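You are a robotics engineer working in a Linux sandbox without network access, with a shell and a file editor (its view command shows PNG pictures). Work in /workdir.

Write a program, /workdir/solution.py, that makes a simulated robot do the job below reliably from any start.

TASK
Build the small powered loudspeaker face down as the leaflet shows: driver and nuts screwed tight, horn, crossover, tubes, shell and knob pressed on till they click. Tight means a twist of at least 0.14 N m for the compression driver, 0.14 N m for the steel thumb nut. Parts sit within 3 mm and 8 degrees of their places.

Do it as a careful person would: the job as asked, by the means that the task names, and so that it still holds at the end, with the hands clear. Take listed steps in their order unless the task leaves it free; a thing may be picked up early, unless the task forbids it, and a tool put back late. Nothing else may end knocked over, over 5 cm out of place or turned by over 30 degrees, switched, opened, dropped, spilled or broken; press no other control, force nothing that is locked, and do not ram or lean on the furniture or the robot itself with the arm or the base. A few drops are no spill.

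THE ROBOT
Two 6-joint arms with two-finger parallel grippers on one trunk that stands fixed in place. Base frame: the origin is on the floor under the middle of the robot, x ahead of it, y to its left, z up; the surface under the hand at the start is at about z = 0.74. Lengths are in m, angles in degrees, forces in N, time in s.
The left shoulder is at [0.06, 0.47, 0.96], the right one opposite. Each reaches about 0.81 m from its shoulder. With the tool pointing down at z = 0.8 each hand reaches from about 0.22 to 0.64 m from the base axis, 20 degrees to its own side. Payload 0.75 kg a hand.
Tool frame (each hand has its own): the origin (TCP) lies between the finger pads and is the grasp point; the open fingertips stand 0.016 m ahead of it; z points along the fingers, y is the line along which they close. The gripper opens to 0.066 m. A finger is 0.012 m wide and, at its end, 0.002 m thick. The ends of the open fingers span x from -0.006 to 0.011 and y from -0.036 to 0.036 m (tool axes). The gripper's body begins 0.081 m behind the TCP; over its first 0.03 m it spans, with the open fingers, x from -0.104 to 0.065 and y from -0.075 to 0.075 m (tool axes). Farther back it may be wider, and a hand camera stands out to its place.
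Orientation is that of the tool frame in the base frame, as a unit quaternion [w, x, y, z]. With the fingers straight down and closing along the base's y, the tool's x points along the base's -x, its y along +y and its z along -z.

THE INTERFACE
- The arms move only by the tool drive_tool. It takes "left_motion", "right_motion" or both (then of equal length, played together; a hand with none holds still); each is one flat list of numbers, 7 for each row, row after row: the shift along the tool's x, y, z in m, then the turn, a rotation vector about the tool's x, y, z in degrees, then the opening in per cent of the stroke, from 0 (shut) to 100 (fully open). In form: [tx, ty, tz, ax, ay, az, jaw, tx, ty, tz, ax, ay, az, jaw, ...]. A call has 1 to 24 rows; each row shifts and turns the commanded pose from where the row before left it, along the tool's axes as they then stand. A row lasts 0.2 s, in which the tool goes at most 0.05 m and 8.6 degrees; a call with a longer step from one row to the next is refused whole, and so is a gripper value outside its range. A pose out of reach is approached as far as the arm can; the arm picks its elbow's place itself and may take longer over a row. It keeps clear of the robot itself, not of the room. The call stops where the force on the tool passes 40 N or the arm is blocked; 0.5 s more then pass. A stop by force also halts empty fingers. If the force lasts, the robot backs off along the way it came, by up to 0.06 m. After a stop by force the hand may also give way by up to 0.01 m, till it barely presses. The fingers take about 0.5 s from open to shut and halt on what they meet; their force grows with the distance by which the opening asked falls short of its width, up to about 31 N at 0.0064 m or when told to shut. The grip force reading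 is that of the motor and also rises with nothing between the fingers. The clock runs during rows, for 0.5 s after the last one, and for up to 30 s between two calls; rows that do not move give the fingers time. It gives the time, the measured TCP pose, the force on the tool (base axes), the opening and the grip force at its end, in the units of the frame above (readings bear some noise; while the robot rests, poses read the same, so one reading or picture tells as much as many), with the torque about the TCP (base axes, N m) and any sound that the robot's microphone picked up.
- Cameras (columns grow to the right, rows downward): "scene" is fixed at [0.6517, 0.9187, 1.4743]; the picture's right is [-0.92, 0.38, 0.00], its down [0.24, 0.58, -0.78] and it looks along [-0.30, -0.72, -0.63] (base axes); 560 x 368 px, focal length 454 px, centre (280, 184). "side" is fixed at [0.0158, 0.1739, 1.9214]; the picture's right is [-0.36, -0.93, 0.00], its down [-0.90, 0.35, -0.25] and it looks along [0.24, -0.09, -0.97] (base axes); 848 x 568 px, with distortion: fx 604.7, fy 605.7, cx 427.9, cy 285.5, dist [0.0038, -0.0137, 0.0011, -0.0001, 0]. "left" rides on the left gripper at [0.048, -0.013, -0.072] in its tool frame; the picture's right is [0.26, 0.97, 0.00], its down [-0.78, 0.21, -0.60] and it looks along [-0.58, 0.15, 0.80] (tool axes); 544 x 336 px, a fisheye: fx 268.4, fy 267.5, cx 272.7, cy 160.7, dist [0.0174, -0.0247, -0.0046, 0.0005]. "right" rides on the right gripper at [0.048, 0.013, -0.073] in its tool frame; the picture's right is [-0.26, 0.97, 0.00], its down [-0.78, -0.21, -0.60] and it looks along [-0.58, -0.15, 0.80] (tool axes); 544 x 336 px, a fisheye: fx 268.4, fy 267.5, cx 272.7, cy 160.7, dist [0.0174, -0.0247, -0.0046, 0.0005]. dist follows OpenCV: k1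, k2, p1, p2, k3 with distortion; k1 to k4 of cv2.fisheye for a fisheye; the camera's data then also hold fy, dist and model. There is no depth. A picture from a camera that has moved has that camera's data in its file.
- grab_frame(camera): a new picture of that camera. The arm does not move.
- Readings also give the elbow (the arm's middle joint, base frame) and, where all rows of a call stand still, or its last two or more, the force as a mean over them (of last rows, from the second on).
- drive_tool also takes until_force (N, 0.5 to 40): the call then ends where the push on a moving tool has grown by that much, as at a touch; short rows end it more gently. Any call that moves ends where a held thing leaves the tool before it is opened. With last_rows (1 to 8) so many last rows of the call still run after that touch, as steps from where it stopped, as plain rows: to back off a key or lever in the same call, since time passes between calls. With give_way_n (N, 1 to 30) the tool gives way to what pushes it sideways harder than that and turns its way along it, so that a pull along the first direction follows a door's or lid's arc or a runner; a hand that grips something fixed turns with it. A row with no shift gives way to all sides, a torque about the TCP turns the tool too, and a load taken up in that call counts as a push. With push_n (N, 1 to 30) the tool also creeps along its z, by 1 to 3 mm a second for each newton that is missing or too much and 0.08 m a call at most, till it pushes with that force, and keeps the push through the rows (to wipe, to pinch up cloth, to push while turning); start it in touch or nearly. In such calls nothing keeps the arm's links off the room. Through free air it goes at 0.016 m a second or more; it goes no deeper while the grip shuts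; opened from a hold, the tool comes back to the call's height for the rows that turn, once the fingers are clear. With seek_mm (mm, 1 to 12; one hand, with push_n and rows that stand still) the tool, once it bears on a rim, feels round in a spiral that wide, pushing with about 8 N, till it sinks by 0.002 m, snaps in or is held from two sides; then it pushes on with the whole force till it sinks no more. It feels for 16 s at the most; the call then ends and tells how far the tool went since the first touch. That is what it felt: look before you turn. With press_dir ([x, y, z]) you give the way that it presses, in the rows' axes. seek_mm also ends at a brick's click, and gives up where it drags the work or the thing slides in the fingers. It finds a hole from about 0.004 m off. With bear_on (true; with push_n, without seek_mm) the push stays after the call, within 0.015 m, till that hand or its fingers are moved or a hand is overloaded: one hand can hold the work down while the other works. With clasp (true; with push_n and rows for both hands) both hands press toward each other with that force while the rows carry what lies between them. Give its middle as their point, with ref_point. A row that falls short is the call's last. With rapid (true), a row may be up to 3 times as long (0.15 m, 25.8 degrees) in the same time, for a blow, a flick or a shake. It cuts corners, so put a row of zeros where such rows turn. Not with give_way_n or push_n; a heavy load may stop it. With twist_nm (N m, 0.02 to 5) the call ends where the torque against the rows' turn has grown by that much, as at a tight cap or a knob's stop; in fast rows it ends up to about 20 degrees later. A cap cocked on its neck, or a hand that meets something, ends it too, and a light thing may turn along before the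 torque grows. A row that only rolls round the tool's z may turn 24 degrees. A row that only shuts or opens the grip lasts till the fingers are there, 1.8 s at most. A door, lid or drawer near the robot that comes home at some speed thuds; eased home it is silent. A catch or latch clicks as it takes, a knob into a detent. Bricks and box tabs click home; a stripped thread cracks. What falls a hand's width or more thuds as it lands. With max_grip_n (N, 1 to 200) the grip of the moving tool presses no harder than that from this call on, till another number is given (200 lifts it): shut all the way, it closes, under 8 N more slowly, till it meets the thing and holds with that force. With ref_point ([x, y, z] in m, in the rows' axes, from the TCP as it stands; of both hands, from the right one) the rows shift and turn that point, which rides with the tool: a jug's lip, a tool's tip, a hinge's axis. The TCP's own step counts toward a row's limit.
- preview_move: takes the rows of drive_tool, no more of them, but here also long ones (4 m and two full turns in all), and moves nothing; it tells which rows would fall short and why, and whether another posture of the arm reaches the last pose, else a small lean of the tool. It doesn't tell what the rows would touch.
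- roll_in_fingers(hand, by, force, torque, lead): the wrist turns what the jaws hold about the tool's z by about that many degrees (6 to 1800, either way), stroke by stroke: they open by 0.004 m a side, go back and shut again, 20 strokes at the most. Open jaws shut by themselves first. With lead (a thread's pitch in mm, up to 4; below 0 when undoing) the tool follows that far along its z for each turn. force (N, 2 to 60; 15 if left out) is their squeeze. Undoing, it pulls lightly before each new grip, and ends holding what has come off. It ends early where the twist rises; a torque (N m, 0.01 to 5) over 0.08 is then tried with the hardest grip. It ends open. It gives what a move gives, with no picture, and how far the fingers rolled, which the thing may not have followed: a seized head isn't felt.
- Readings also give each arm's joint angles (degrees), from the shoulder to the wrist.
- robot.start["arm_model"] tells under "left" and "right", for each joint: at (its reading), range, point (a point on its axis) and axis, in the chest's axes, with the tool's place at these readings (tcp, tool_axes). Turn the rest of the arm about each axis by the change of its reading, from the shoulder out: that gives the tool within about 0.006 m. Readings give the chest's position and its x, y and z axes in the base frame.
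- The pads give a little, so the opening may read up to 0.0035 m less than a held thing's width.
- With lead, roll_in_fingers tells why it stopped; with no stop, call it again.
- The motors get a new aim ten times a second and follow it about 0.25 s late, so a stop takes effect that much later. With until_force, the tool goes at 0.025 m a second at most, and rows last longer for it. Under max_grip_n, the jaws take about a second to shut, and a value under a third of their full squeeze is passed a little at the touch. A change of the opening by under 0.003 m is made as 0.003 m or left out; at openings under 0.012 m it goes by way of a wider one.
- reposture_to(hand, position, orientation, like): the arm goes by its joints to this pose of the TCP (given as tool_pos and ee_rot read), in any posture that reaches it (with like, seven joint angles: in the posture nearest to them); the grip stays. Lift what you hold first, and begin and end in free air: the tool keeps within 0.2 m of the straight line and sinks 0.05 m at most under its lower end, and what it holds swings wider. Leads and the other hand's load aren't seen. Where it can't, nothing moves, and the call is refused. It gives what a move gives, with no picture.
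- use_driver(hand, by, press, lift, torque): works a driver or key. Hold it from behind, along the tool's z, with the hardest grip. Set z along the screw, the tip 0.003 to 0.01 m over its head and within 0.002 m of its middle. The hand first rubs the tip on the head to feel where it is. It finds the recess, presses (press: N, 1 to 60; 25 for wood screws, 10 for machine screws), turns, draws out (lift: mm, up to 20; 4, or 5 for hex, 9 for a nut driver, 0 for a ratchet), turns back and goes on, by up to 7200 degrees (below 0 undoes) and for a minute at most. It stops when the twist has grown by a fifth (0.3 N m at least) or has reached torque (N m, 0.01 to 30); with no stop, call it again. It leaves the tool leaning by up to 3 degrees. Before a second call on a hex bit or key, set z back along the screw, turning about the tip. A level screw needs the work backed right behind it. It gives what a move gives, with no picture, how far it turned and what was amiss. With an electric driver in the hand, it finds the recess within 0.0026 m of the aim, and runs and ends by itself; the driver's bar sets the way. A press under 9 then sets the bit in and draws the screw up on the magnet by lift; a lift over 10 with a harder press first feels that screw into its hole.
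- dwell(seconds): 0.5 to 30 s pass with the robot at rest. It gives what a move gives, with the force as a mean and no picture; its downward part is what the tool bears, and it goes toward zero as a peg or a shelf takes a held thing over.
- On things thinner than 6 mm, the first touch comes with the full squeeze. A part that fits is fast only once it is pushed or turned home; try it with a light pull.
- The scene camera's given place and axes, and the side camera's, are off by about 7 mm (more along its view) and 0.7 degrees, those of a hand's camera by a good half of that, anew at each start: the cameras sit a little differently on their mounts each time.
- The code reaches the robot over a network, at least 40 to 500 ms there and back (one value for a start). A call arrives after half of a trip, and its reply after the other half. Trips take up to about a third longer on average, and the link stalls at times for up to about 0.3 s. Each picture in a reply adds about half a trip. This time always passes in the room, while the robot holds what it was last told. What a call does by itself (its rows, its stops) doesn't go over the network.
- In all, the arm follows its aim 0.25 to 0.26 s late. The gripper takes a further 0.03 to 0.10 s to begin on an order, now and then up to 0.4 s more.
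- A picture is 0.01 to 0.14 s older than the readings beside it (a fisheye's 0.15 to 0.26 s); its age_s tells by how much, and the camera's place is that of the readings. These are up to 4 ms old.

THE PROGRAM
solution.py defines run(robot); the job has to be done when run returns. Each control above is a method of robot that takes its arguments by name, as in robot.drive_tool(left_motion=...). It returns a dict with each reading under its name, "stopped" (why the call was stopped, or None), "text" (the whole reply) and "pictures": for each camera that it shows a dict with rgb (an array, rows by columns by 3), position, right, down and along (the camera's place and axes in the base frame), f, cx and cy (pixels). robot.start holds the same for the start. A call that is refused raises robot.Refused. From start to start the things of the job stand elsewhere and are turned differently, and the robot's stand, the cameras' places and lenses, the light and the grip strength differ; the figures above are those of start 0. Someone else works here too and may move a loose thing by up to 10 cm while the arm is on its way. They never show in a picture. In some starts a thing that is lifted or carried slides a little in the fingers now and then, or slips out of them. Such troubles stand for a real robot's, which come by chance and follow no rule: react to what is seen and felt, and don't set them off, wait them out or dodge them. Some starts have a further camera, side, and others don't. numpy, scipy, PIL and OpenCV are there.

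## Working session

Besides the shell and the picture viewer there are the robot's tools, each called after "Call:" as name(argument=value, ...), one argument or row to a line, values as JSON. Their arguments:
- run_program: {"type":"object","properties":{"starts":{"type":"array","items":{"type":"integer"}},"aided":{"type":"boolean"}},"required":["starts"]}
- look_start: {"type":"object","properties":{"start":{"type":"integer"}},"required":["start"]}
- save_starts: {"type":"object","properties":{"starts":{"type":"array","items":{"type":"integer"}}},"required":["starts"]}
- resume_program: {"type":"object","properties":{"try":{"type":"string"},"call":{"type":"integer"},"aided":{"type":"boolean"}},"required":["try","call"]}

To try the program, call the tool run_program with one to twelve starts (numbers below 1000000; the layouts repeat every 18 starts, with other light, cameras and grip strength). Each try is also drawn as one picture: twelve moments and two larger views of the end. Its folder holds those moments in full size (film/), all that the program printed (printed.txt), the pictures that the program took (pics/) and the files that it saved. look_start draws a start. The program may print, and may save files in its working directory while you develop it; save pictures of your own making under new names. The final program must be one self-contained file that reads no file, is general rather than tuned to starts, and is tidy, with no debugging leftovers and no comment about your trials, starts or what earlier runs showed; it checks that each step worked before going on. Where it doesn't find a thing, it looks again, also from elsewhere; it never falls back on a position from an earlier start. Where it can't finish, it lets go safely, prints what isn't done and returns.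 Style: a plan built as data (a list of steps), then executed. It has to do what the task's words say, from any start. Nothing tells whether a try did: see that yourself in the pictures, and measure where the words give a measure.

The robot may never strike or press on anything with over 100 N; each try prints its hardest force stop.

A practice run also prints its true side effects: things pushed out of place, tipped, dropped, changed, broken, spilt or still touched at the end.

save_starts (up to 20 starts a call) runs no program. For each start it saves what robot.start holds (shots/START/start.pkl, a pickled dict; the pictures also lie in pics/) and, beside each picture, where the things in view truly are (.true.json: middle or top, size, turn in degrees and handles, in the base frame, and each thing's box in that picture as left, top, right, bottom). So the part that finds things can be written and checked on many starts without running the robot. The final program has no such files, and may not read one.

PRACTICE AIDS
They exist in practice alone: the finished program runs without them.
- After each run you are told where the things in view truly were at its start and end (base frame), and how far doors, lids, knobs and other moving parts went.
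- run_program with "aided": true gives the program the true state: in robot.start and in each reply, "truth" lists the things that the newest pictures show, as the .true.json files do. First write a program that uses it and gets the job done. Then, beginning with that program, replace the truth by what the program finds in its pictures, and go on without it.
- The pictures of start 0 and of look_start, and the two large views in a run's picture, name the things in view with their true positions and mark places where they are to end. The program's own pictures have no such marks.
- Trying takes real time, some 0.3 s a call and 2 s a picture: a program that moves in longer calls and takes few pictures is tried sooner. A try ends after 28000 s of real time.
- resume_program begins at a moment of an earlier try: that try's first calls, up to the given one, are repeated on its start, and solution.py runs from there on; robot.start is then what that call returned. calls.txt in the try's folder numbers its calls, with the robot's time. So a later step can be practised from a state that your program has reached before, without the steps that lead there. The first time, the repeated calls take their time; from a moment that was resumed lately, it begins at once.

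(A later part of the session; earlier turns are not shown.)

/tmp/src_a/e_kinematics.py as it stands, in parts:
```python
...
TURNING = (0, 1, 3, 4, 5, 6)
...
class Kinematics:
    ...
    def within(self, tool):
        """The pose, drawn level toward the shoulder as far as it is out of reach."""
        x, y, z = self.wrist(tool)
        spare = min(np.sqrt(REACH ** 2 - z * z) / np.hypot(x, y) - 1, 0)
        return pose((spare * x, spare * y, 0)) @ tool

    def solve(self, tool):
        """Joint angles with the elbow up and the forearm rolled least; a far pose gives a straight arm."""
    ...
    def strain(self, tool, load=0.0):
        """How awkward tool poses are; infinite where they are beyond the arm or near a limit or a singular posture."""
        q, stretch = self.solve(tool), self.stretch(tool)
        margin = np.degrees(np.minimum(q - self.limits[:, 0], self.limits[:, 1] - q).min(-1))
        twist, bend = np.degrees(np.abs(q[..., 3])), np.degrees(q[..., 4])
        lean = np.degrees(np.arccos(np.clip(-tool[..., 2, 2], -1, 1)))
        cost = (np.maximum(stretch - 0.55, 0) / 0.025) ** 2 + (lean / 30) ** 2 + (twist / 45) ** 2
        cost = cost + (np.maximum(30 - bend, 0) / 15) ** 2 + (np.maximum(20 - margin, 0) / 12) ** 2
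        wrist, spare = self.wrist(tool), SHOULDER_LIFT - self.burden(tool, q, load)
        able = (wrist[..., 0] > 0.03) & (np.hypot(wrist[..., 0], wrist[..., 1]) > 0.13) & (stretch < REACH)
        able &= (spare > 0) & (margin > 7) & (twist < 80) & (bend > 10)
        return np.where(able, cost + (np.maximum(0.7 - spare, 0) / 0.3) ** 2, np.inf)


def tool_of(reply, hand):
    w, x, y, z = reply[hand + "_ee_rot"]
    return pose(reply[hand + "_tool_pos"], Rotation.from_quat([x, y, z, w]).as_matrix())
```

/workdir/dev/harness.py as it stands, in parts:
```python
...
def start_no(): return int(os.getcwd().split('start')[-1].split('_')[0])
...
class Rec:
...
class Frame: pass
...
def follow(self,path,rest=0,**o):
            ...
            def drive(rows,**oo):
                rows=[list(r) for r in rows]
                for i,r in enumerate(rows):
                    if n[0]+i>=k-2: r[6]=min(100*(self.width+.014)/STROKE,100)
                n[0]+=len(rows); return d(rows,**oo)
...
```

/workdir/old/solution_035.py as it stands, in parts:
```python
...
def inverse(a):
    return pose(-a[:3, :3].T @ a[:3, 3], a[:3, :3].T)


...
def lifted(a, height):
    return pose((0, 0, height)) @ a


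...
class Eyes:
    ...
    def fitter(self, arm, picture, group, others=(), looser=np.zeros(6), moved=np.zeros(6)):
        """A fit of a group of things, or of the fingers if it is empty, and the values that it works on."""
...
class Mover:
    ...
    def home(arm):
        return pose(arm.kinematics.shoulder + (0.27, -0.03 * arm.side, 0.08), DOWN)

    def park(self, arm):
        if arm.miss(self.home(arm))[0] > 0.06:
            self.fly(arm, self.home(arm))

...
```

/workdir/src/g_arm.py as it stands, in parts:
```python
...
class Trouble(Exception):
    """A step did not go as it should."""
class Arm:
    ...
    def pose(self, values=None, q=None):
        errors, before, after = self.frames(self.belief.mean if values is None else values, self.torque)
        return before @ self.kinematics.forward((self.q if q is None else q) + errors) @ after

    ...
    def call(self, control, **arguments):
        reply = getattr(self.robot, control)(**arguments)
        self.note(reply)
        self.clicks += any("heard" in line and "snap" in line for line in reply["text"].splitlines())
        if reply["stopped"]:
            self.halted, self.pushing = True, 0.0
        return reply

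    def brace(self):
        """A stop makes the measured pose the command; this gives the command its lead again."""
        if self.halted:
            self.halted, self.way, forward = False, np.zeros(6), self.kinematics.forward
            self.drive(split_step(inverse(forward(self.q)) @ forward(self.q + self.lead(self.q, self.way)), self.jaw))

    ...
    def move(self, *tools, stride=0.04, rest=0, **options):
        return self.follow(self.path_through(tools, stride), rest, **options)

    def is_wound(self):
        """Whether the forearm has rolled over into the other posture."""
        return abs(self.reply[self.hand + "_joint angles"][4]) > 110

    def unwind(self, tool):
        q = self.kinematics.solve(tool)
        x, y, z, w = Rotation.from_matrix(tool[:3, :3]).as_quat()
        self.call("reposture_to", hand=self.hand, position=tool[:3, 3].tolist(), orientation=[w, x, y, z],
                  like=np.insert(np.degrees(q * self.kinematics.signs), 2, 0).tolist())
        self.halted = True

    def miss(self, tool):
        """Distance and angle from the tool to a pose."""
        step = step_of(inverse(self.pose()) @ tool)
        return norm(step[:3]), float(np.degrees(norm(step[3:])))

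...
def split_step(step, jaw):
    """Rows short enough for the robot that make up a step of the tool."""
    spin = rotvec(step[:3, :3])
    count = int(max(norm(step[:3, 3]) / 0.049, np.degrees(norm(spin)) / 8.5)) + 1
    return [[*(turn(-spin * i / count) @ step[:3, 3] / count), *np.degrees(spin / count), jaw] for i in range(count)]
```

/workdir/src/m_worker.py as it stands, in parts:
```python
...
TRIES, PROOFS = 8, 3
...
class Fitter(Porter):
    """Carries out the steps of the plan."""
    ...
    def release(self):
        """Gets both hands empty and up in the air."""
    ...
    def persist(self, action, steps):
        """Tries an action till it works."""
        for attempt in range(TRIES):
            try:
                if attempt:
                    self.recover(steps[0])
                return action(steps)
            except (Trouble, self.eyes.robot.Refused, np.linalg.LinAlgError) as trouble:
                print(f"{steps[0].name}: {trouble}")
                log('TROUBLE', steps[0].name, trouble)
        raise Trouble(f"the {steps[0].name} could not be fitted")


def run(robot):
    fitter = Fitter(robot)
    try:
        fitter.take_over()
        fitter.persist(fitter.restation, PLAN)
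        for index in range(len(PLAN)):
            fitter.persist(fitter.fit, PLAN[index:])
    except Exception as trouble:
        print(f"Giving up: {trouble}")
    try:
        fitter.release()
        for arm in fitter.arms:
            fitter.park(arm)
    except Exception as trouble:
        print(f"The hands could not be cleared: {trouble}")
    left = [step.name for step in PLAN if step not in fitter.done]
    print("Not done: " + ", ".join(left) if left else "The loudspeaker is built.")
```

```bash
cd /workdir; grep -l "rolled over" runs/*/printed.txt runs/*/log.txt 2>/dev/null | head; cat dev/fz.py; sed -n 260,497p src/j_planner.py
```

```text
"""fz.py procs first last | fz.py 1 seed.. : planner fuzz (noise, moved things, drops, tube flips)"""
import os; os.environ["OMP_NUM_THREADS"]=os.environ["OPENBLAS_NUM_THREADS"]="1"
from p4 import *
import io,contextlib
POOL=[]
def shuffle(w,rng):
    if not POOL:
        for s in range(18):
            tr=start_truth(s); b=[T for k,T in tr if k=='baffle'][0]
            POOL.extend((k,T[:2,3]-b[:2,3]) for k,T in tr if k!='baffle')
    b=w.baffle.pose(); rest=sorted((t for t in w.things if t is not w.baffle),key=lambda t:-t.shape.size); old={t:t.pose() for t in rest}
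    for t in rest: w.things.remove(t)
    for t in rest:
        free=w.room.free(w.room.relief()); ps=[p for k,p in POOL if k==t.kind]; skin=t.shape.skin(.005)
        for i in range(2000):
            p=ps[rng.integers(len(ps))]+b[:2,3]+rng.normal(0,.015,2)
            P=flat_pose(*p,TABLE,rng.uniform(0,360))@(resting(t.shape,90) if t.kind=='tube' else np.eye(4))
            if free[cells_of(apply(P,skin))].min()>(.016 if i<1500 else .005) and p[0]<.71: break
        else: P=old[t]
        t.put(None,P,ON_TABLE); w.things.append(t)
def fuzz(seed,show=False):
    rng=np.random.default_rng(seed); s=seed%18; w=load_found(27 if s==9 else s); out=[]
    def jog(T,mm,deg): return slid(T,np.array([[*rng.normal(0,mm*MM,2),rng.normal(0,deg)]]))[0]
    for t in w.things: t.put(None,jog(t.pose(),2,1.5),ON_TABLE)
    if seed>=1000: shuffle(w,rng)
    ev={int(rng.integers(0,22)):'move',int(rng.integers(0,22)):'drop',int(rng.integers(0,22)):'move'}; n=[0]
    if seed%2: ev.update({int(i):'drop' for i in rng.integers(12,28,3)})
    n=[0]; bad={t for t in w.things if t.kind=='tube' and rng.random()<.6}
    def tl(T): return '%.0f'%angle_between(-T[:3,2],UP)
    def fits(t,T,gap):
        free=w.room.free(w.room.relief(t)); p=apply(T,t.shape.skin(.005)); return free[cells_of(p)].min()>gap
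    def event(leg):
        t=leg.thing; kind=ev.get(n[0]); n[0]+=1; T=t.pose()
        if not kind or apply(T,t.shape.corners)[:,2].min()>TABLE+.004: return
        for _ in range(200):
            if kind=='move':
                a=rng.uniform(0,7); d=rng.uniform(.04,.1); P=pose((d*np.cos(a),d*np.sin(a),0))@T; gap=.008
            else:
                gap=.003; u=rng.random(); share=rng.random()*(seed%2)
                if t.handling.turns==ROUND and t.kind!='driver':
                    P=flat_pose(*(T[:2,3]+share*(leg.goal-T)[:2,3]+rng.normal(0,.03,2)),TABLE,rng.uniform(0,360))@resting(t.shape,t.handling.tipped if u<.6 or t.kind=='tube' else 0 if u<.85 else 180)
                else: P=jog(T,12,12)
            if fits(t,P,gap):
                t.put(None,P,ON_TABLE); out.append(f'[{kind} {t.kind} {fmt(P)}]'); raise Trouble(kind)
    def carry(leg,tag=''):
        if leg.thing.kind!='baffle': event(leg)
        else:
            here=leg.thing.pose(); sh=np.r_[(leg.goal-here)[:2,3],wrap(yaw_of(leg.goal)-yaw_of(here))]
            for t in w.things:
                if t.root() is not leg.thing:
                    g=gap_to(leg.thing,slid(here,np.outer(np.linspace(0,1,41),sh)),apply(t.pose(),outline_of(t)))
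                    if g.min()<min(.006,g[0]-.004): out.append(f'!SWEEP {t.kind} {g.min()*1e3:.0f}!')
        out.append(f"{tag}{leg.thing.kind[:3]}{leg.arm.hand[0].upper()}{tl(leg.thing.pose()@leg.twin@leg.grip)}/{tl(leg.goal@leg.grip)}{'' if leg.last else '>'}"); leg.thing.put(None,jog(leg.goal if leg.last else settled(leg.thing,leg.goal),*((3,2) if tag else (1,1))),ON_TABLE); w.cur=leg.thing
    def seat(arm,step,site):
        t=w.cur; t.put(w.part(step.base),site,SEATED); w.placed[step]=t; w.sites[step]=site; w.progress[step]=Progress(); w.arms[0].clicks+=t not in bad; bad.discard(t)
        w.baffle.put(None,jog(w.baffle.pose(),1,.4),ON_TABLE)
    def screw(step):
        a,y,sp=w.planner.stroke(w.placed[step]); out.append(f'({a and a.hand[0]}{sp:.0f})')
        if sp<50: w.restation(PLAN[PLAN.index(step):]); raise Trouble('no room to turn')
    def press_on(step):
        if step.kind=='shell': pass
    nop=lambda *a:None
    w.carry,w.seat,w.drag,w.screw,w.inspect,w.press_on=carry,seat,lambda leg:carry(leg,'~'),screw,nop,nop; t0=time.process_time()
    def persist(action,steps):
        same=0
        for attempt in range(TRIES):
            before=len(out)
            try: return action(steps)
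            except Trouble as e:
                last=e; same=same+1 if len(out)==before else 0
                if str(e) not in('move','drop','the tube does not click'): out.append(f'!{e}!')
                if same==2: break
        raise Trouble(f'{steps[0].name}: {last}')
    res='ok'
    try:
        persist(w.restation,PLAN)
        for i,st in enumerate(PLAN):
            persist(w.fit,PLAN[i:])
            if st.kind=='shell' and all(np.isinf(min(w.planner.poke(a,apply(w.placed[st].pose(),np.array(p)*MM),0)[1] for a in w.arms)) for p in st.click.points): out.append('!nopoke!')
    except Trouble as e:
        res='FAIL '+str(e); show_room(w.room,f'/tmp/fz{seed}.png'); del w.carry,w.seat,w.drag,w.screw,w.inspect,w.press_on; pickle.dump(w,open(f'/tmp/fz{seed}.pkl','wb'))
    except Exception:
        import traceback; res='CRASH '+traceback.format_exc()[-400:]
    print(seed,s,res,'%.0fs'%(time.process_time()-t0),'|',' '.join(out),flush=True)
if __name__=='__main__':
    from multiprocessing import Pool
    a=sys.argv[2:]; seeds=range(int(a[0]),int(a[2])) if len(a)==3 and a[1]=='to' else list(map(int,a))
    Pool(int(sys.argv[1]),maxtasksperchild=4).map(fuzz,seeds,1)

        With ghosts the thing is only put aside for now, where it can be taken when these bodies have come.
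        """
        handling, relief, aside = thing.handling, self.room.relief(thing), bool(ghosts)
        takes = self.takes(thing, handling, relief)
        direct = None if aside else cheapest(self.legs(thing, handling, takes, goal, relief, rise))
        limit = direct.cost - 1 if direct else np.inf
        if limit < 6 + 4 * (handling.length > 0):
            return direct
        then = self.room.relief(thing, ghosts) if aside else relief
        places, price = self.spots(thing, then)
        if not len(places):
            return direct

        def among(things, place, up=0.0):
            return np.hstack([self.choices(arm, handling, place, things, rise=up)[0] for arm in self.arms])

        def in_the_open(some, up=0.0):
            return np.hstack([self.holds(arm, handling, some, up) for arm in self.arms])

        first = np.hstack([takes[arm][0] for arm in self.arms])
        last = in_the_open(goal[None], rise)[0] if aside else among(relief, goal, rise)
        lay, unchecked = in_the_open(places), np.ones(len(places), bool)
        pick = lay.copy()
        for doubt in (*np.arange(0.5, 12, 0.1), np.inf):
            cost, stops = stopovers(first, lay, pick, last, price + STOPOVER + np.where(unchecked, doubt, 0), aside)
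            if cost >= limit:
                break
            if not unchecked[stops].any():
                return replace(cheapest(self.legs(thing, handling, takes, places[stops[0]], relief)), last=False)
            for i in [i for i in stops if unchecked[i]]:
                lay[i], unchecked[i] = among(relief, places[i]), False
                pick[i] = among(then, places[i]) if aside else lay[i]
        return direct

    def harm(self, points):
        """How bad it would be for a round part to fall from each of some points, and roll."""
        return 0.004 + (points[..., 2] - TABLE - 0.015) * np.exp(-self.room.inland[cells_of(points)] / ROLLS_ON)

    def detours(self, arm, ends, relief, cloud):
        """Some poses to pass, by which a round part may keep lower and further from the edge on its way."""
        corner, pitch, counts = np.array([0.2, -0.66]), 0.02, np.array([26, 67])
        grid, shoulder = corner + pitch * grid_of(*map(range, counts)), arm.kinematics.shoulder
        for like in ends:
            bearings = [np.degrees(np.arctan2(*(point - shoulder[:2]).T[::-1])) for point in (grid, like[:2, 3])]
            tools = slid(like, np.c_[grid - like[:2, 3], bearings[0] - bearings[1]])
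            tools[:, 2, 3] += 0.02 - relief.clearance(tools, cloud, 20 * MM)
            points = tools[:, None, :3, 3]
            cost = 0.0
            for end in np.broadcast_to([end[None, None, :3, 3] for end in ends], (2, *points.shape)):
                line = end + ON_THE_WAY[:, None] * (points - end)
                cells = np.clip(np.rint((line[..., :2] - corner) / pitch).astype(int), 0, counts - 1)
                line[..., 2] = np.maximum(line[..., 2], tools[cells @ (counts[1], 1), 2, 3]).max(1, keepdims=True)
                line = np.hstack([end, line, points])
                lengths = np.linalg.norm(np.diff(line, axis=1), axis=-1)
                cost += (lengths * self.harm((line[:, 1:] + line[:, :-1]) / 2)).sum(1)
            cost *= 30 + np.maximum(*(arm.kinematics.strain(lifted(tools, up), arm.load) for up in (0, 0.06)))
            for _ in range(3):
                best = np.argmin(cost)
                if np.isfinite(cost[best]):
                    yield tools[best]
                cost[np.linalg.norm(grid - grid[best], axis=1) < 0.07] = np.inf

    def slide(self, thing):
        """A short way over the table, by a makeshift hold, to where the thing can be taken properly."""
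        relief, outline = self.room.relief(thing), outline_of(thing)
        handlings = [replace(thing.handling, mass=0, depth=13), *makeshifts(thing)]
        takes, free = [self.takes(thing, handling, relief) for handling in handlings], self.room.free(relief)
        shifts = grid_of(*[np.arange(-0.09, 0.091, 0.015)] * 2, (-40, -20, 0, 20, 40))
        room = [free[cells_of(apply_all(slid(thing.pose(), share * shifts), outline))].min(1) for share in ON_THE_WAY]
        places = slid(thing.pose(), shifts)
        cost = np.min([self.holds(arm, thing.handling, places).min(1) for arm in self.arms], 0)
        cost += 15 * np.hypot(*shifts[:, :2].T) + np.maximum(0.05 - room[-1], 0) / 0.01
        cost[(np.min(room, 0) < np.minimum(room[0], 0.012)) | (np.hypot(*shifts[:, :2].T) < 0.02)] = np.inf
        for i in np.argsort(cost)[:min(80, np.isfinite(cost).sum())]:
            if min(self.choices(arm, thing.handling, level(places[i]), relief)[0].min() for arm in self.arms) < 8:
                legs = [self.slide_to(thing, *way, places[i], relief) for way in zip(handlings, takes)]
                if any(legs):
                    return cheapest(filter(None, legs))
        return None

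    def slide_to(self, thing, handling, takes, goal, relief):
        """The best way to slide a thing to a goal without turning it over."""
        legs = []
        for arm, (cost, twins) in takes.items():
            tools, able = goal @ twins @ handling.grips, np.isfinite(cost)
            cost = cost + self.strain(arm, tools)
            cost[able] += relief.crowding(tools[able], hand_cloud(arm, handling.opening()))
            i = np.argmin(cost)
            if np.isfinite(cost[i]):
                legs.append(Leg(arm, thing, handling, twins[i], handling.grips[i], goal @ twins[i], cost[i]))
        return cheapest(legs)

    def tow(self, baffle, goal):
        """The best way to slide the baffle to a goal, by its rim or by a stout part on it."""
        legs, relief = [], self.room.relief(baffle)
        for thing in [t for t in self.room.things if t is baffle or t.root() is baffle and t.handling.mass > 0.2]:
            for rank, handling in enumerate((replace(thing.handling, mass=0), *makeshifts(thing))):
                local = inverse(baffle.pose()) @ thing.pose()
                leg = self.slide_to(thing, handling, self.takes(thing, handling, self.room.relief(thing)), goal @ local,
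                                    relief)
                if leg:
                    legs.append(Leg(leg.arm, baffle, handling, np.eye(4), local @ leg.twin @ leg.grip, goal,
                                    leg.cost + 4 * rank))
        return cheapest(legs)

    def set_down(self, arm):
        """The best place on the table for what the arm holds; if it cannot rest properly, just as it hangs."""
        thing, relief = arm.held, self.room.relief(arm.held)
        spots, price = self.spots(thing, relief)
        hanging = pose(rotation=DOWN) @ thing.local()
        height = TABLE + max(-apply(hanging, thing.shape.corners)[:, 2].min(), 0.02)
        for places in (spots[:, None] @ thing.handling.symmetries,
                       np.array([[flat_pose(*spot[:2, 3], height, yaw_of(spot)) @ hanging] for spot in spots])):
            cost = (self.strain(arm, places @ inverse(thing.local()), 0, arm.load) + price[:, None]).ravel()
            best = np.argsort(cost)[:200]
            places = places.reshape(-1, 4, 4)[best]
            cloud = hand_cloud(arm, thing.handling.opening())
            cost = cost[best] + relief.crowding(places @ inverse(thing.local()), cloud)
            if np.isfinite(cost).any():
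                return places[np.argmin(cost)]
        raise Trouble(f"there is no place to set the {thing.kind} down")

    def share_out(self, steps, baffle, ghosts=()):
        """For each step the loose thing that suits it, if there is one, and the cost of bringing it in one carry.

        A thing that is loose on top of others comes first.
        """
        result = {}
        for kind in dict.fromkeys(step.kind for step in steps):
            loose = [thing for thing in self.room.things if thing.kind == kind and not thing.parent]
            wanted = [step for step in steps if step.kind == kind][:len(loose)]
            cost = np.zeros((len(wanted), len(loose)))
            for j, thing in enumerate(loose):
                takes = self.takes(thing, thing.handling, self.room.relief(thing, ghosts))
                for i, step in enumerate(wanted):
                    site = (baffle @ step.nominal())[None]
                    cost[i, j] = min(20, *((takes[arm][0] + self.holds(arm, thing.handling, site, step.rise * MM)).min()
                                           for arm in self.arms))
            cost_and_order = cost - 25 * np.outer(np.arange(len(wanted)) == 0, [lies_high(t) for t in loose])
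            pairs = zip(*linear_sum_assignment(cost_and_order))
            result.update({wanted[i]: (loose[j], cost[i, j]) for i, j in pairs})
        return result

    def upright(self, points):
        """Least cost of a tool that points straight down at each point, with room above it."""
        tools = np.tile(pose(rotation=DOWN), (len(points), 1, 1))
        tools[:, :3, 3] = points + 0.02 * UP
        stretch = np.min([arm.kinematics.stretch(tools) for arm in self.arms], 0)
        return np.where(stretch < REACH - 4 * MM, (np.maximum(stretch - 0.565, 0) / 0.015) ** 2, np.inf)

    def effort(self, places, steps, cramped):
        """How awkward the steps are with the baffle at each of some places.

        Heavy things, and one that is cramped, are to come in one carry.
        """
        cost = np.zeros(len(places))
        for step in sorted(steps, key=lambda step: not step.thread):
            able, handling = np.flatnonzero(np.isfinite(cost)), HANDLING[step.kind]
            sites = places[able] @ step.nominal()
            if step.thread:
                cost[able] += 0.6 * self.upright(sites[:, :3, 3] + 0.025 * UP)
            for thing in [t for t in self.room.things if t.kind == step.kind]:
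                if handling.mass > 0.1 and not step.thread or thing is cramped and step is steps[0]:
                    arm = min(self.arms, key=lambda a: norm(a.kinematics.shoulder - thing.pose()[:3, 3]))
                    cost[able] += 0.6 * self.holds(arm, handling, sites, step.rise * MM).min(1)
        return cost

    def station(self, baffle, steps, stuck, cramped=None):
        """The best place for the baffle from which the steps can be done, and the things in its way.

        It stays off the things that are stuck, and well off one that is cramped.
        """
        here, outline = baffle.pose(), outline_of(baffle)
        shifts = grid_of(np.arange(-0.264, 0.1, 0.012), np.arange(-0.195, 0.2, 0.015), np.arange(-40, 41, 10))
        places = slid(here, shifts)
        core = self.room.inland[cells_of(apply_all(places, outline * (0.85, 0.72, 0)))].min(1)
        beside = self.room.ground[cells_of(apply_all(places, outline * (1.2, 1.25, 0)))].max(1)
        able = (core > 0) & (beside < TABLE + MM)
        cost = 8 * np.hypot(*shifts[:, :2].T) + np.abs(shifts[:, 2]) / 30 + np.maximum(0.035 - core, 0) / 0.012
        cost[able] += self.effort(places[able], steps, cramped)
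        able &= np.isfinite(cost)
        shifts, places, cost, blocked = shifts[able], places[able], cost[able], {}
        for thing in [t for t in self.room.things if t.root() is not baffle and able.any()]:
            points = apply(thing.pose(), outline_of(thing))
            gaps = [gap_to(baffle, slid(here, share * shifts), points) for share in ON_THE_WAY]
            blocked[thing] = np.min(gaps[1:], 0) < np.minimum(0.014, gaps[0] - 3 * MM)
            size = thing.shape.size
            cost += (thing is cramped) * np.maximum(ELBOW_ROOM - gaps[-1], 0) / 0.005
            cost += np.where(blocked[thing], np.inf if thing in stuck else 0.5 + 20 * size,
                             np.maximum(0.3 * size - 0.05 - gaps[-1], 0) / 0.015)
        if np.isfinite(cost).any():
            best = np.argmin(cost)
            return places[best], [thing for thing in blocked if blocked[thing][best]]
        if len(steps) == 1:
            raise Trouble("there is no place for the baffle within reach")
        return self.station(baffle, steps[:-1], stuck, cramped)

    def viewpoint(self, arm, point, distance, unlike=()):
        """A tool pose from which the camera sees a point from about this distance, and not along the given lines."""
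        seat = arm.camera_seat()
        sight = seat[:3, :3] @ unit((0, -0.27, 1))
        turns = [about("z", azimuth) @ about("y", tilt) @ DOWN
                 for azimuth in range(0, 360, 15) for tilt in range(-40, 41, 10)]
        tools = np.array([pose(point - r @ (seat[:3, 3] + distance * sight), r) for r in turns])
        lines = tools[:, :3, :3] @ sight
        cost = arm.kinematics.strain(tools) + 8 * (lines[:, 2] + 1) + 3 * (tools[:, 0, 0] + 1)
        cost += np.degrees(np.abs(arm.kinematics.solve(tools) - arm.q)).max(1) / 60
        for line in unlike:
            cost += 6 * np.exp(-np.square(np.linalg.norm(lines - line, axis=1) / 0.4))
        able = np.flatnonzero(np.isfinite(cost))
        cost[able[self.room.relief().clearance(tools[able], hand_cloud(arm, STROKE), 20 * MM) < 0.02]] = np.inf
        return tools[np.argmin(cost)], cost.min()

    def stroke(self, thing):
        """The arm that can roll furthest round an upright thing, the yaw at which it begins, and how far it gets."""
        relief, best = self.room.relief(but=thing), (None, 0.0, 0.0)
        yaws = np.arange(0, 360, 10.0)
        tools = np.array([upright_grip(thing, yaw) for yaw in yaws])
        for arm in self.arms:
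            order = np.argsort(arm.kinematics.solve(tools)[:, 5])
            free = np.isfinite(arm.kinematics.strain(lifted(tools, 0.012)))
            free &= np.isfinite(relief.crowding(tools, hand_cloud(arm, thing.handling.opening(TURNING_SPARE))))
            for is_free, run in itertools.groupby(order, key=lambda i: free[i]):
                run = list(run)
                span = 10.0 * (len(run) - 1) - arm.kinematics.stretch(tools[0])
                if is_free and span > best[2]:
                    best = arm, yaws[run[0]], span
        return best

    def poke(self, arm, point, rim):
        """The best pose of the shut fingers with their tips on a circle round a point, and its cost."""
        tools = np.array([pose(point, about("z", azimuth)) @ pose((side * rim, 0, 0), about("y", tilt) @ DOWN)
                          @ pose(-FINGERTIPS)
                          for azimuth, tilt, side in grid_of(range(0, 360, 15), range(-24, 25, 8), SIDES)])
        cost = self.strain(arm, tools, 0.01)
        cost += self.room.relief().crowding(lifted(tools, 0.022), hand_cloud(arm, 0.0))
        return tools[np.argmin(cost)], cost.min()
```

```bash
cd /workdir; cat dev/build.py; cat dev/harness.py | head -150
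```

```text
"""build.py [dev]: write solution.py (self-contained), or the dev wrapper"""
import glob,re,sys,ast,collections
if 'dev' in sys.argv:
    open('/workdir/solution.py','w').write('''import os,sys
os.environ["OMP_NUM_THREADS"]=os.environ["OPENBLAS_NUM_THREADS"]="1"
sys.path.insert(0,'/workdir/dev')
from harness import *
def run(robot): dev_run(robot)
'''); sys.exit()
parts=[open('/workdir/dev/header.txt').read().rstrip('\n')+'\n']
body='\n\n\n'.join(''.join(l for l in open(f) if not re.match(r'\s*log\(',l)).strip('\n') for f in sorted(glob.glob('/workdir/src/*.py')))
text=parts[0]+'\n'+body+'\n'
open('/workdir/solution.py','w').write(text)
tree=ast.parse(text)
for i,l in enumerate(text.split('\n'),1):
    if len(l)>120: print('long',i,len(l),l.strip()[:50])
words=collections.Counter(re.findall(r'\w+',text))
for n in ast.walk(tree):
    if isinstance(n,(ast.FunctionDef,ast.ClassDef)) and words[n.name]<2 and n.name not in('run','__init__','__len__'): print('unused',n.name)
    if isinstance(n,ast.Name) and isinstance(n.ctx,ast.Store) and words[n.id]<2: print('unused',n.id)
    if isinstance(n,ast.Attribute) and isinstance(n.ctx,ast.Store) and words[n.attr]<2: print('unused attr',n.attr)
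    if isinstance(n,ast.FunctionDef):
        loads={m.id for m in ast.walk(n) if isinstance(m,ast.Name) and isinstance(m.ctx,ast.Load)}
        for m in ast.walk(n):
            if isinstance(m,ast.Name) and isinstance(m.ctx,ast.Store) and m.id not in loads and m.id!='_': print('unused local',n.name,m.id)
        for a in n.args.args:
            if a.arg not in loads and a.arg!='self': print('unused arg',n.name,a.arg)
print(len(text.split('\n')),'lines')
"""dev harness: logging wrapper, truth helpers"""
from lib import *
NAMES={'speaker baffle':'baffle','woofer':'woofer','amplifier plate':'amplifier','tweeter horn':'horn','compression driver':'driver','crossover board':'crossover','steel thumb nut':'nut','yellow volume knob':'knob','red port tube':'tube','rear shell':'shell'}
def true_pose(t):
    x,y,z=t['centre']; n=NAMES[t['name']]
    if n=='tube' and t['tilt']>45: return flat_pose(x,y,z,t['yaw'])@pose(rotation=about('x',90))@pose((0,0,-.0275))
    T=flat_pose(x,y,t['foot_top_z'][0] if t['foot_top_z'][0]>.742 else .74,t['yaw'])
    return T@pose((-.015,0,0)) if n=='shell' else T
def start_truth(s):
    th={}
    for c in('side','scene','left','right'):
        for t in json.load(open(f'/workdir/shots/{s%18}/pics/000_{c}.true.json'))['things']:
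            if t['name'] in NAMES: th[(t['name'],tuple(t['centre']))]=t
    return [(NAMES[t['name']],true_pose(t)) for t in th.values()]
def start_no(): return int(os.getcwd().split('start')[-1].split('_')[0])
def truth_of(rep):
    t=rep.get('truth') or []
    return t['things'] if isinstance(t,dict) else t
LOG=None
def log(*a):
    global LOG
    if LOG is None: LOG=open('log.txt','a')
    print(*a,file=LOG,flush=True)
import re,signal
LIMIT=[2100]
def _dog(*a): raise RuntimeError('watchdog')
try: signal.signal(signal.SIGVTALRM,_dog)
except ValueError: pass
def extra(text):
    return ' | '.join(l for l in text.split('\n') if l and not re.match(r'(stopped in|left_|right_|chest|clock|left joints allow|right joints allow|truth)',l))[:600]
class Rec:
    def __init__(s,robot,n=0):
        s.r=robot; s.log=[]; s.start=robot.start; s.Refused=robot.Refused; s.n=n; s.truth=truth_of(robot.start)
    def __getattr__(s,name):
        if name.startswith('__'): raise AttributeError(name)
        def f(**kw):
            signal.setitimer(signal.ITIMER_VIRTUAL,0)
            if s.n>LIMIT[0]: raise RuntimeError('call limit')
            r=getattr(s.r,name)(**kw); s.n+=1; signal.setitimer(signal.ITIMER_VIRTUAL,200)
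            if name=='grab_frame':
                with open('calls.pkl','ab') as fh: pickle.dump((s.n,name,kw,{'pictures':r['pictures'],'truth':truth_of(r)}),fh)
            else:
                with open('calls.pkl','ab') as fh: pickle.dump((s.n,name,kw,{k:v for k,v in r.items() if k not in('pictures','truth')},[(a.load,a.pushing) for a in getattr(s,'arms',[])]),fh)
            if name=='grab_frame': s.truth=truth_of(r)
            else:
                h=kw.get('hand') or ('left' if 'left_motion' in kw else 'right')
                o={k:(len(v)//7 if k.endswith('motion') else np.round(v,2).tolist() if not isinstance(v,str) else v) for k,v in kw.items()}
                log(f"  #{s.n} t={r.get('clock')} {name} {o} pos={r.get(h+'_tool_pos')} F={r.get(h+'_wrist_force')} M={r.get(h+'_moment')} w={r.get(h+'_grip_width')} g={r.get(h+'_finger_force')} {'STOP '+str(r['stopped']) if r['stopped'] else ''} {extra(r['text'])}")
            return r
        return f
def fmt(T): 
    return f"({T[0,3]*1e3:.1f},{T[1,3]*1e3:.1f},{T[2,3]*1e3:.1f}) yaw {yaw_of(T):.1f} tilt {angle_between(T[:3,2],UP):.1f}"
def true_room(room,things):
    b=[t for t in things if t.kind=='baffle'][0].pose()
    X,Y=np.meshgrid(CORNER[0]+CELL*np.arange(CELLS[0]),CORNER[1]+CELL*np.arange(CELLS[1]),indexing='ij')
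    room.top=(X>max(b[0,3]-.26,.19))&(X<b[0,3]+.3)&(Y>-.54)&(Y<.66)
    lx=b[0,3]+.19
    room.ground=np.maximum(room.ground,np.where((X>lx)&(abs(Y-b[1,3])<.28),np.minimum(.745+(X-lx)*1.4,1.01),0)).astype(np.float32)
    room.top&=room.ground<.741
def show_room(room,f=None,extra=()):
    h=room.relief().heights; im=cv2.applyColorMap(np.clip((h-.74)/.13*255,0,255).astype(np.uint8),cv2.COLORMAP_TURBO)
    im[(h<.741)&room.top]=(200,230,200)
    for t,T in extra:
        p=apply(T,outline_of(t)); im[cells_of(p)]=0; cv2.polylines(im,[cv2.convexHull(np.stack(cells_of(p)[::-1],1).astype(np.int32))],True,(0,0,0))
    im=im[130:450,150:800][::-1,::-1].copy()
    if f: cv2.imwrite(f,im)
    return im

def rel(a,b): return (step_of(inverse(a)@b)*[1e3,1e3,1e3,57.3,57.3,57.3]).round(1)
def versus(robot,t):
    """estimate minus truth: x,y,z(foot),yaw, true tilt"""
    c=[u for u in getattr(robot,'truth',[]) if NAMES.get(u['name'])==t.kind]
    if not c: return ''
    T=t.pose(); P=apply(T,t.shape.corners); mid=apply(T,(t.shape.corners.min(0)+t.shape.corners.max(0))/2)
    u=min(c,key=lambda u:norm(mid-u['centre'])); d=(mid-u['centre'])*1e3; h=HANDLING[t.kind]
    return f"[{d[0]:.0f},{d[1]:.0f},{d[2]:.0f}"+(f",{wrap(yaw_of(T)-u['yaw'],360/h.turns):.0f}d" if h.turns<ROUND else '')+(f" tilt {angle_between(T[:3,2],UP):.0f}/{u['tilt']}" if u['tilt'] not in(0,90) or t.parent is not None and not isinstance(t.parent,Thing) else '')+']'
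_absorb=Eyes.absorb
def absorb(self,arm,picture,*a,**k):
    t=time.process_time(); r=_absorb(self,arm,picture,*a,**k); n=getattr(self.robot,'n',0)
    os.makedirs('fit',exist_ok=True); cv2.imwrite(f'fit/{n:04d}_{arm.hand}.jpg',draw(picture,r.seen.values()),[cv2.IMWRITE_JPEG_QUALITY,85])
    pickle.dump((arm.hand,arm.camera(),arm.pose(),arm.opening,[(u.kind,u.pose(),u is arm.held,u.parent is not None) for u in self.things],getattr(self.robot,'truth',[]),picture.data),open(f'fit/{n:04d}.pkl','wb'))
    log(f"  #{n} look {arm.hand} {time.process_time()-t:.1f}s",' '.join(f'{t.kind[:4]}:{e.support():.2f}/{e.weight.sum():.0f}{versus(self.robot,t)}' for t,e in r.seen.items()))
    return r
Eyes.absorb=absorb
def brief(v):
    if isinstance(v,Leg): return f'Leg({v.arm.hand} {v.thing.kind} tilt {angle_between(-(v.thing.pose()@v.twin@v.grip)[:3,2],UP):.0f} from {fmt(v.thing.pose())} to {fmt(v.goal)} cost {v.cost:.1f} last={v.last})'
    if isinstance(v,Arm): return v.hand
    if isinstance(v,Thing): return v.kind
    if isinstance(v,Step): return v.name
    if isinstance(v,list) and v and isinstance(v[0],Step): return v[0].name
    if isinstance(v,np.ndarray) and v.shape==(4,4): return fmt(v)
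    if isinstance(v,(float,int,str)): return str(v)
    return '_'
def trace(cls,*names):
    for name in names:
        def wrapped(self,*a,_f=getattr(cls,name),_n=name,**k):
            log(f'{_n}',' '.join(brief(v) for v in a)); return _f(self,*a,**k)
        setattr(cls,name,wrapped)
Worker=Fitter; trace(Porter,'carry','lay','drag','restation','unblock'); trace(Scout,'take_stock'); trace(Fitter,'seat','screw','fit','press_on','release')
_let=Worker.let_go
def let_go(arm,parent,anchor,spread):
    log('let_go: held vs anchor',rel((parent.pose() if parent else np.eye(4))@anchor,arm.held.pose())); return _let(arm,parent,anchor,spread)
Porter.let_go=staticmethod(let_go)
def holders(w): return (w.eyes,*w.arms)
def save(w,tag=''):
    r=w.eyes.robot; w.n=r.n; st=w.start; w.start=None
    for o in holders(w): o.robot=None
    pickle.dump(w,open(f'cp{r.n}.pkl','wb')); log('CHECKPOINT',r.n,tag)
    for o in holders(w): o.robot=r
    w.start=st
def restore(robot,f):
    w=pickle.load(open(f,'rb')); r=Rec(robot,w.n); r.arms=w.arms
    for o in holders(w): o.robot=r
    return w
_persist=Fitter.persist
def persist(self,action,steps):
    save(self,steps[0].name); return _persist(self,action,steps)
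Fitter.persist=persist
def dev_run(robot,resume=None,until=None):
    """the whole job, or from a checkpoint; until = name of first step not to do"""
    import traceback
    try:
        if resume: w=restore(robot,resume)
        else:
            pickle.dump(dict(robot.start),open('start.pkl','wb')); r=Rec(robot); w=Fitter(r); r.arms=w.arms; w.take_over(); tr=start_truth(start_no()); E=[]
            for t in w.things:
                c=t.shape.corners.mean(0); d,T=min(((norm(apply(t.pose(),c)-apply(T,c)),T) for k,T in tr if k==t.kind),key=lambda x:x[0])
                E.append(f"{t.kind[:3]}{d*1e3:.0f}"+(f"/{wrap(yaw_of(t.pose())-yaw_of(T),360/t.handling.turns):.0f}" if t.handling.turns<ROUND else ''))
            log('SURVEY',' '.join(E),[t.kind for t in w.missing]); show_room(w.room,'room.png')
        if until=='survey': return
        if not w.done and not w.placed: w.persist(w.restation,PLAN)
        for i,st in enumerate(PLAN):
            if st.name==until: break
            if st not in w.done: w.persist(w.fit,PLAN[i:])
        save(w,'end'); w.release()
        for a in w.arms: w.park(a)
        log('FINISHED',w.arms[0].reply['clock'],w.arms[1].reply['clock']); print('finished')
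    except Exception: log('CRASH',traceback.format_exc()); print('crash')

_init=Picture.__init__
def init(self,data,room=None): _init(self,data,room or Room([])); self.data=data
Picture.__init__=init
class Frame: pass
def frames(run,only=None):
    fs=[f for f in sorted(glob.glob(f'/workdir/runs/{run}/fit/*.pkl')) if '0000' not in f]; ps=[f for f in sorted(glob.glob(f'/workdir/runs/{run}/pics/*.png')) if '/000_' not in f]
    for i,f in enumerate(fs):
        n=int(f[-8:-4])
        if only is not None and n not in only: continue
        d=pickle.load(open(f,'rb')); F=Frame(); F.n=n; F.run=run; F.hand,F.camera,F.tool,F.opening,F.things,F.truth=d[:6]
        F.picture=Picture(d[6]) if len(d)>6 else load(ps[i]); F.picture.pose=F.camera; v=inverse(F.camera); ap=pose((0,F.opening/2,0))
```

```bash
cd /workdir
python3 - <<'EOF'
import sys; sys.path.insert(0,'/workdir/dev'); from ed import sub
sub('src/e_kinematics.py',
("""        lean = np.degrees(np.arccos(np.clip(-tool[..., 2, 2], -1, 1)))
""","""        lean = np.degrees(np.arccos(np.clip(-tool[..., 2, 2], -1, 1)))
        leeway = np.degrees(np.arcsin(np.sin(q[..., 4]) * np.cos(q[..., 3])))
"""),
("""        cost = cost + (np.maximum(30 - bend, 0) / 15) ** 2 + (np.maximum(20 - margin, 0) / 12) ** 2
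""","""        cost = cost + (np.maximum(30 - bend, 0) / 15) ** 2 + (np.maximum(20 - margin, 0) / 12) ** 2
        cost = cost + (np.maximum(19 - leeway, 0) / 3.5) ** 2
"""),
("(margin > 7) & (twist < 80) & (bend > 10)","(margin > 7) & (leeway > 10)"),
('''"""How awkward tool poses are; infinite where they are beyond the arm or near a limit or a singular posture."""''',
'''"""How awkward tool poses are; infinite where they are beyond the arm or near a limit.

        The leeway is how far the hand may swing before the forearm has to roll over.
        """'''))
sub('src/g_arm.py',
("""[4]) > 110

    def unwind(self, tool):
        q = self.kinematics.solve(tool)
        x, y, z, w = Rotation.from_matrix(tool[:3, :3]).as_quat()
        self.call("reposture_to", hand=self.hand, position=tool[:3, 3].tolist(), orientation=[w, x, y, z],
                  like=np.insert(np.degrees(q * self.kinematics.signs), 2, 0).tolist())
        self.halted = True
""",'''[4]) > 95

    def unwind(self, tool):
        """Lifts the hand clear, rolls the forearm back with the wrist well bent, and goes on to a high pose."""
        kinematics, here = self.kinematics, tool_of(self.reply, self.hand)
        self.brace()
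        self.drive(split_step(inverse(here) @ kinematics.within(lifted(here, 0.09)), self.jaw))
        wound = np.radians(self.reply[self.hand + "_joint angles"])[list(TURNING)] * kinematics.signs
        goal = kinematics.solve(tool)
        bent = np.copysign(max(abs(wound[4]), 0.6), wound[4])
        corners = [wound, np.r_[goal[:3], wound[3], bent, wound[5]], np.r_[goal[:4], bent, goal[5]], goal]
        self.follow(np.vstack([np.linspace(a, b, 24)[1:] for a, b in zip(corners, corners[1:])]), rest=2)
'''))
sub('src/m_worker.py',
("""        raise Trouble(f"the {steps[0].name} could not be fitted")
""",'''        raise Trouble(f"the {steps[0].name} could not be fitted")

    def stand_clear(self):
        """Sets down what is still held and takes the hands out of the way."""
        for _ in range(TRIES):
            try:
                self.release()
                for arm in self.arms:
                    self.park(arm)
                return
            except Exception as trouble:
                print(f"Clearing the hands: {trouble}")
'''),
("""    try:
        fitter.release()
        for arm in fitter.arms:
            fitter.park(arm)
    except Exception as trouble:
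        print(f"The hands could not be cleared: {trouble}")
""","""    fitter.stand_clear()
"""))
EOF
cat > solution.py <<'EOF'
import os,sys
os.environ["OMP_NUM_THREADS"]=os.environ["OPENBLAS_NUM_THREADS"]="1"
sys.path.insert(0,'/workdir/dev')
from harness import *
def run(robot):
    r=Rec(robot); w=Fitter(r); r.arms=w.arms
    s=start_no(); arm=w.arms[s%2]; K=arm.kinematics; J=lambda: arm.reply[arm.hand+'_joint angles']
    for a in w.arms: a.move(w.home(a),rest=2)
    for tgt in ([48,12,100,116,8,-100],[45,10,100,-130,-12,60],[30,5,100,170,40,150]) if s<2 else ([48,12,100,100,3,-100],[45,10,100,140,-4,60],[30,0,95,-110,60,0]):
        tgt=np.radians(tgt)*([-1,1,1,-1,1,-1] if arm.hand=='left' else 1)
        q0=arm.q.copy(); q1=q0.copy(); q1[4]=np.copysign(.6,tgt[4]); q2=tgt.copy(); q2[4]=q1[4]; q2[:3]=q0[:3]
        c=[q0,q1,q2,tgt]
        arm.follow(np.vstack([np.linspace(a,b,24)[1:] for a,b in zip(c,c[1:])]),rest=2)
        print('wound',J(),arm.is_wound(),arm.reply[arm.hand+'_tool_pos'])
        for k in range(3):
            arm.unwind(w.home(arm)); print('  ->',J(),arm.is_wound(),np.round(arm.miss(w.home(arm)),3),arm.reply['stopped'])
            if not arm.is_wound(): break
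EOF
(cd dev; nohup python3 fz.py 1 0 to 24 > /tmp/fz_new.txt 2>&1 &)
```

```text
(no output)
```

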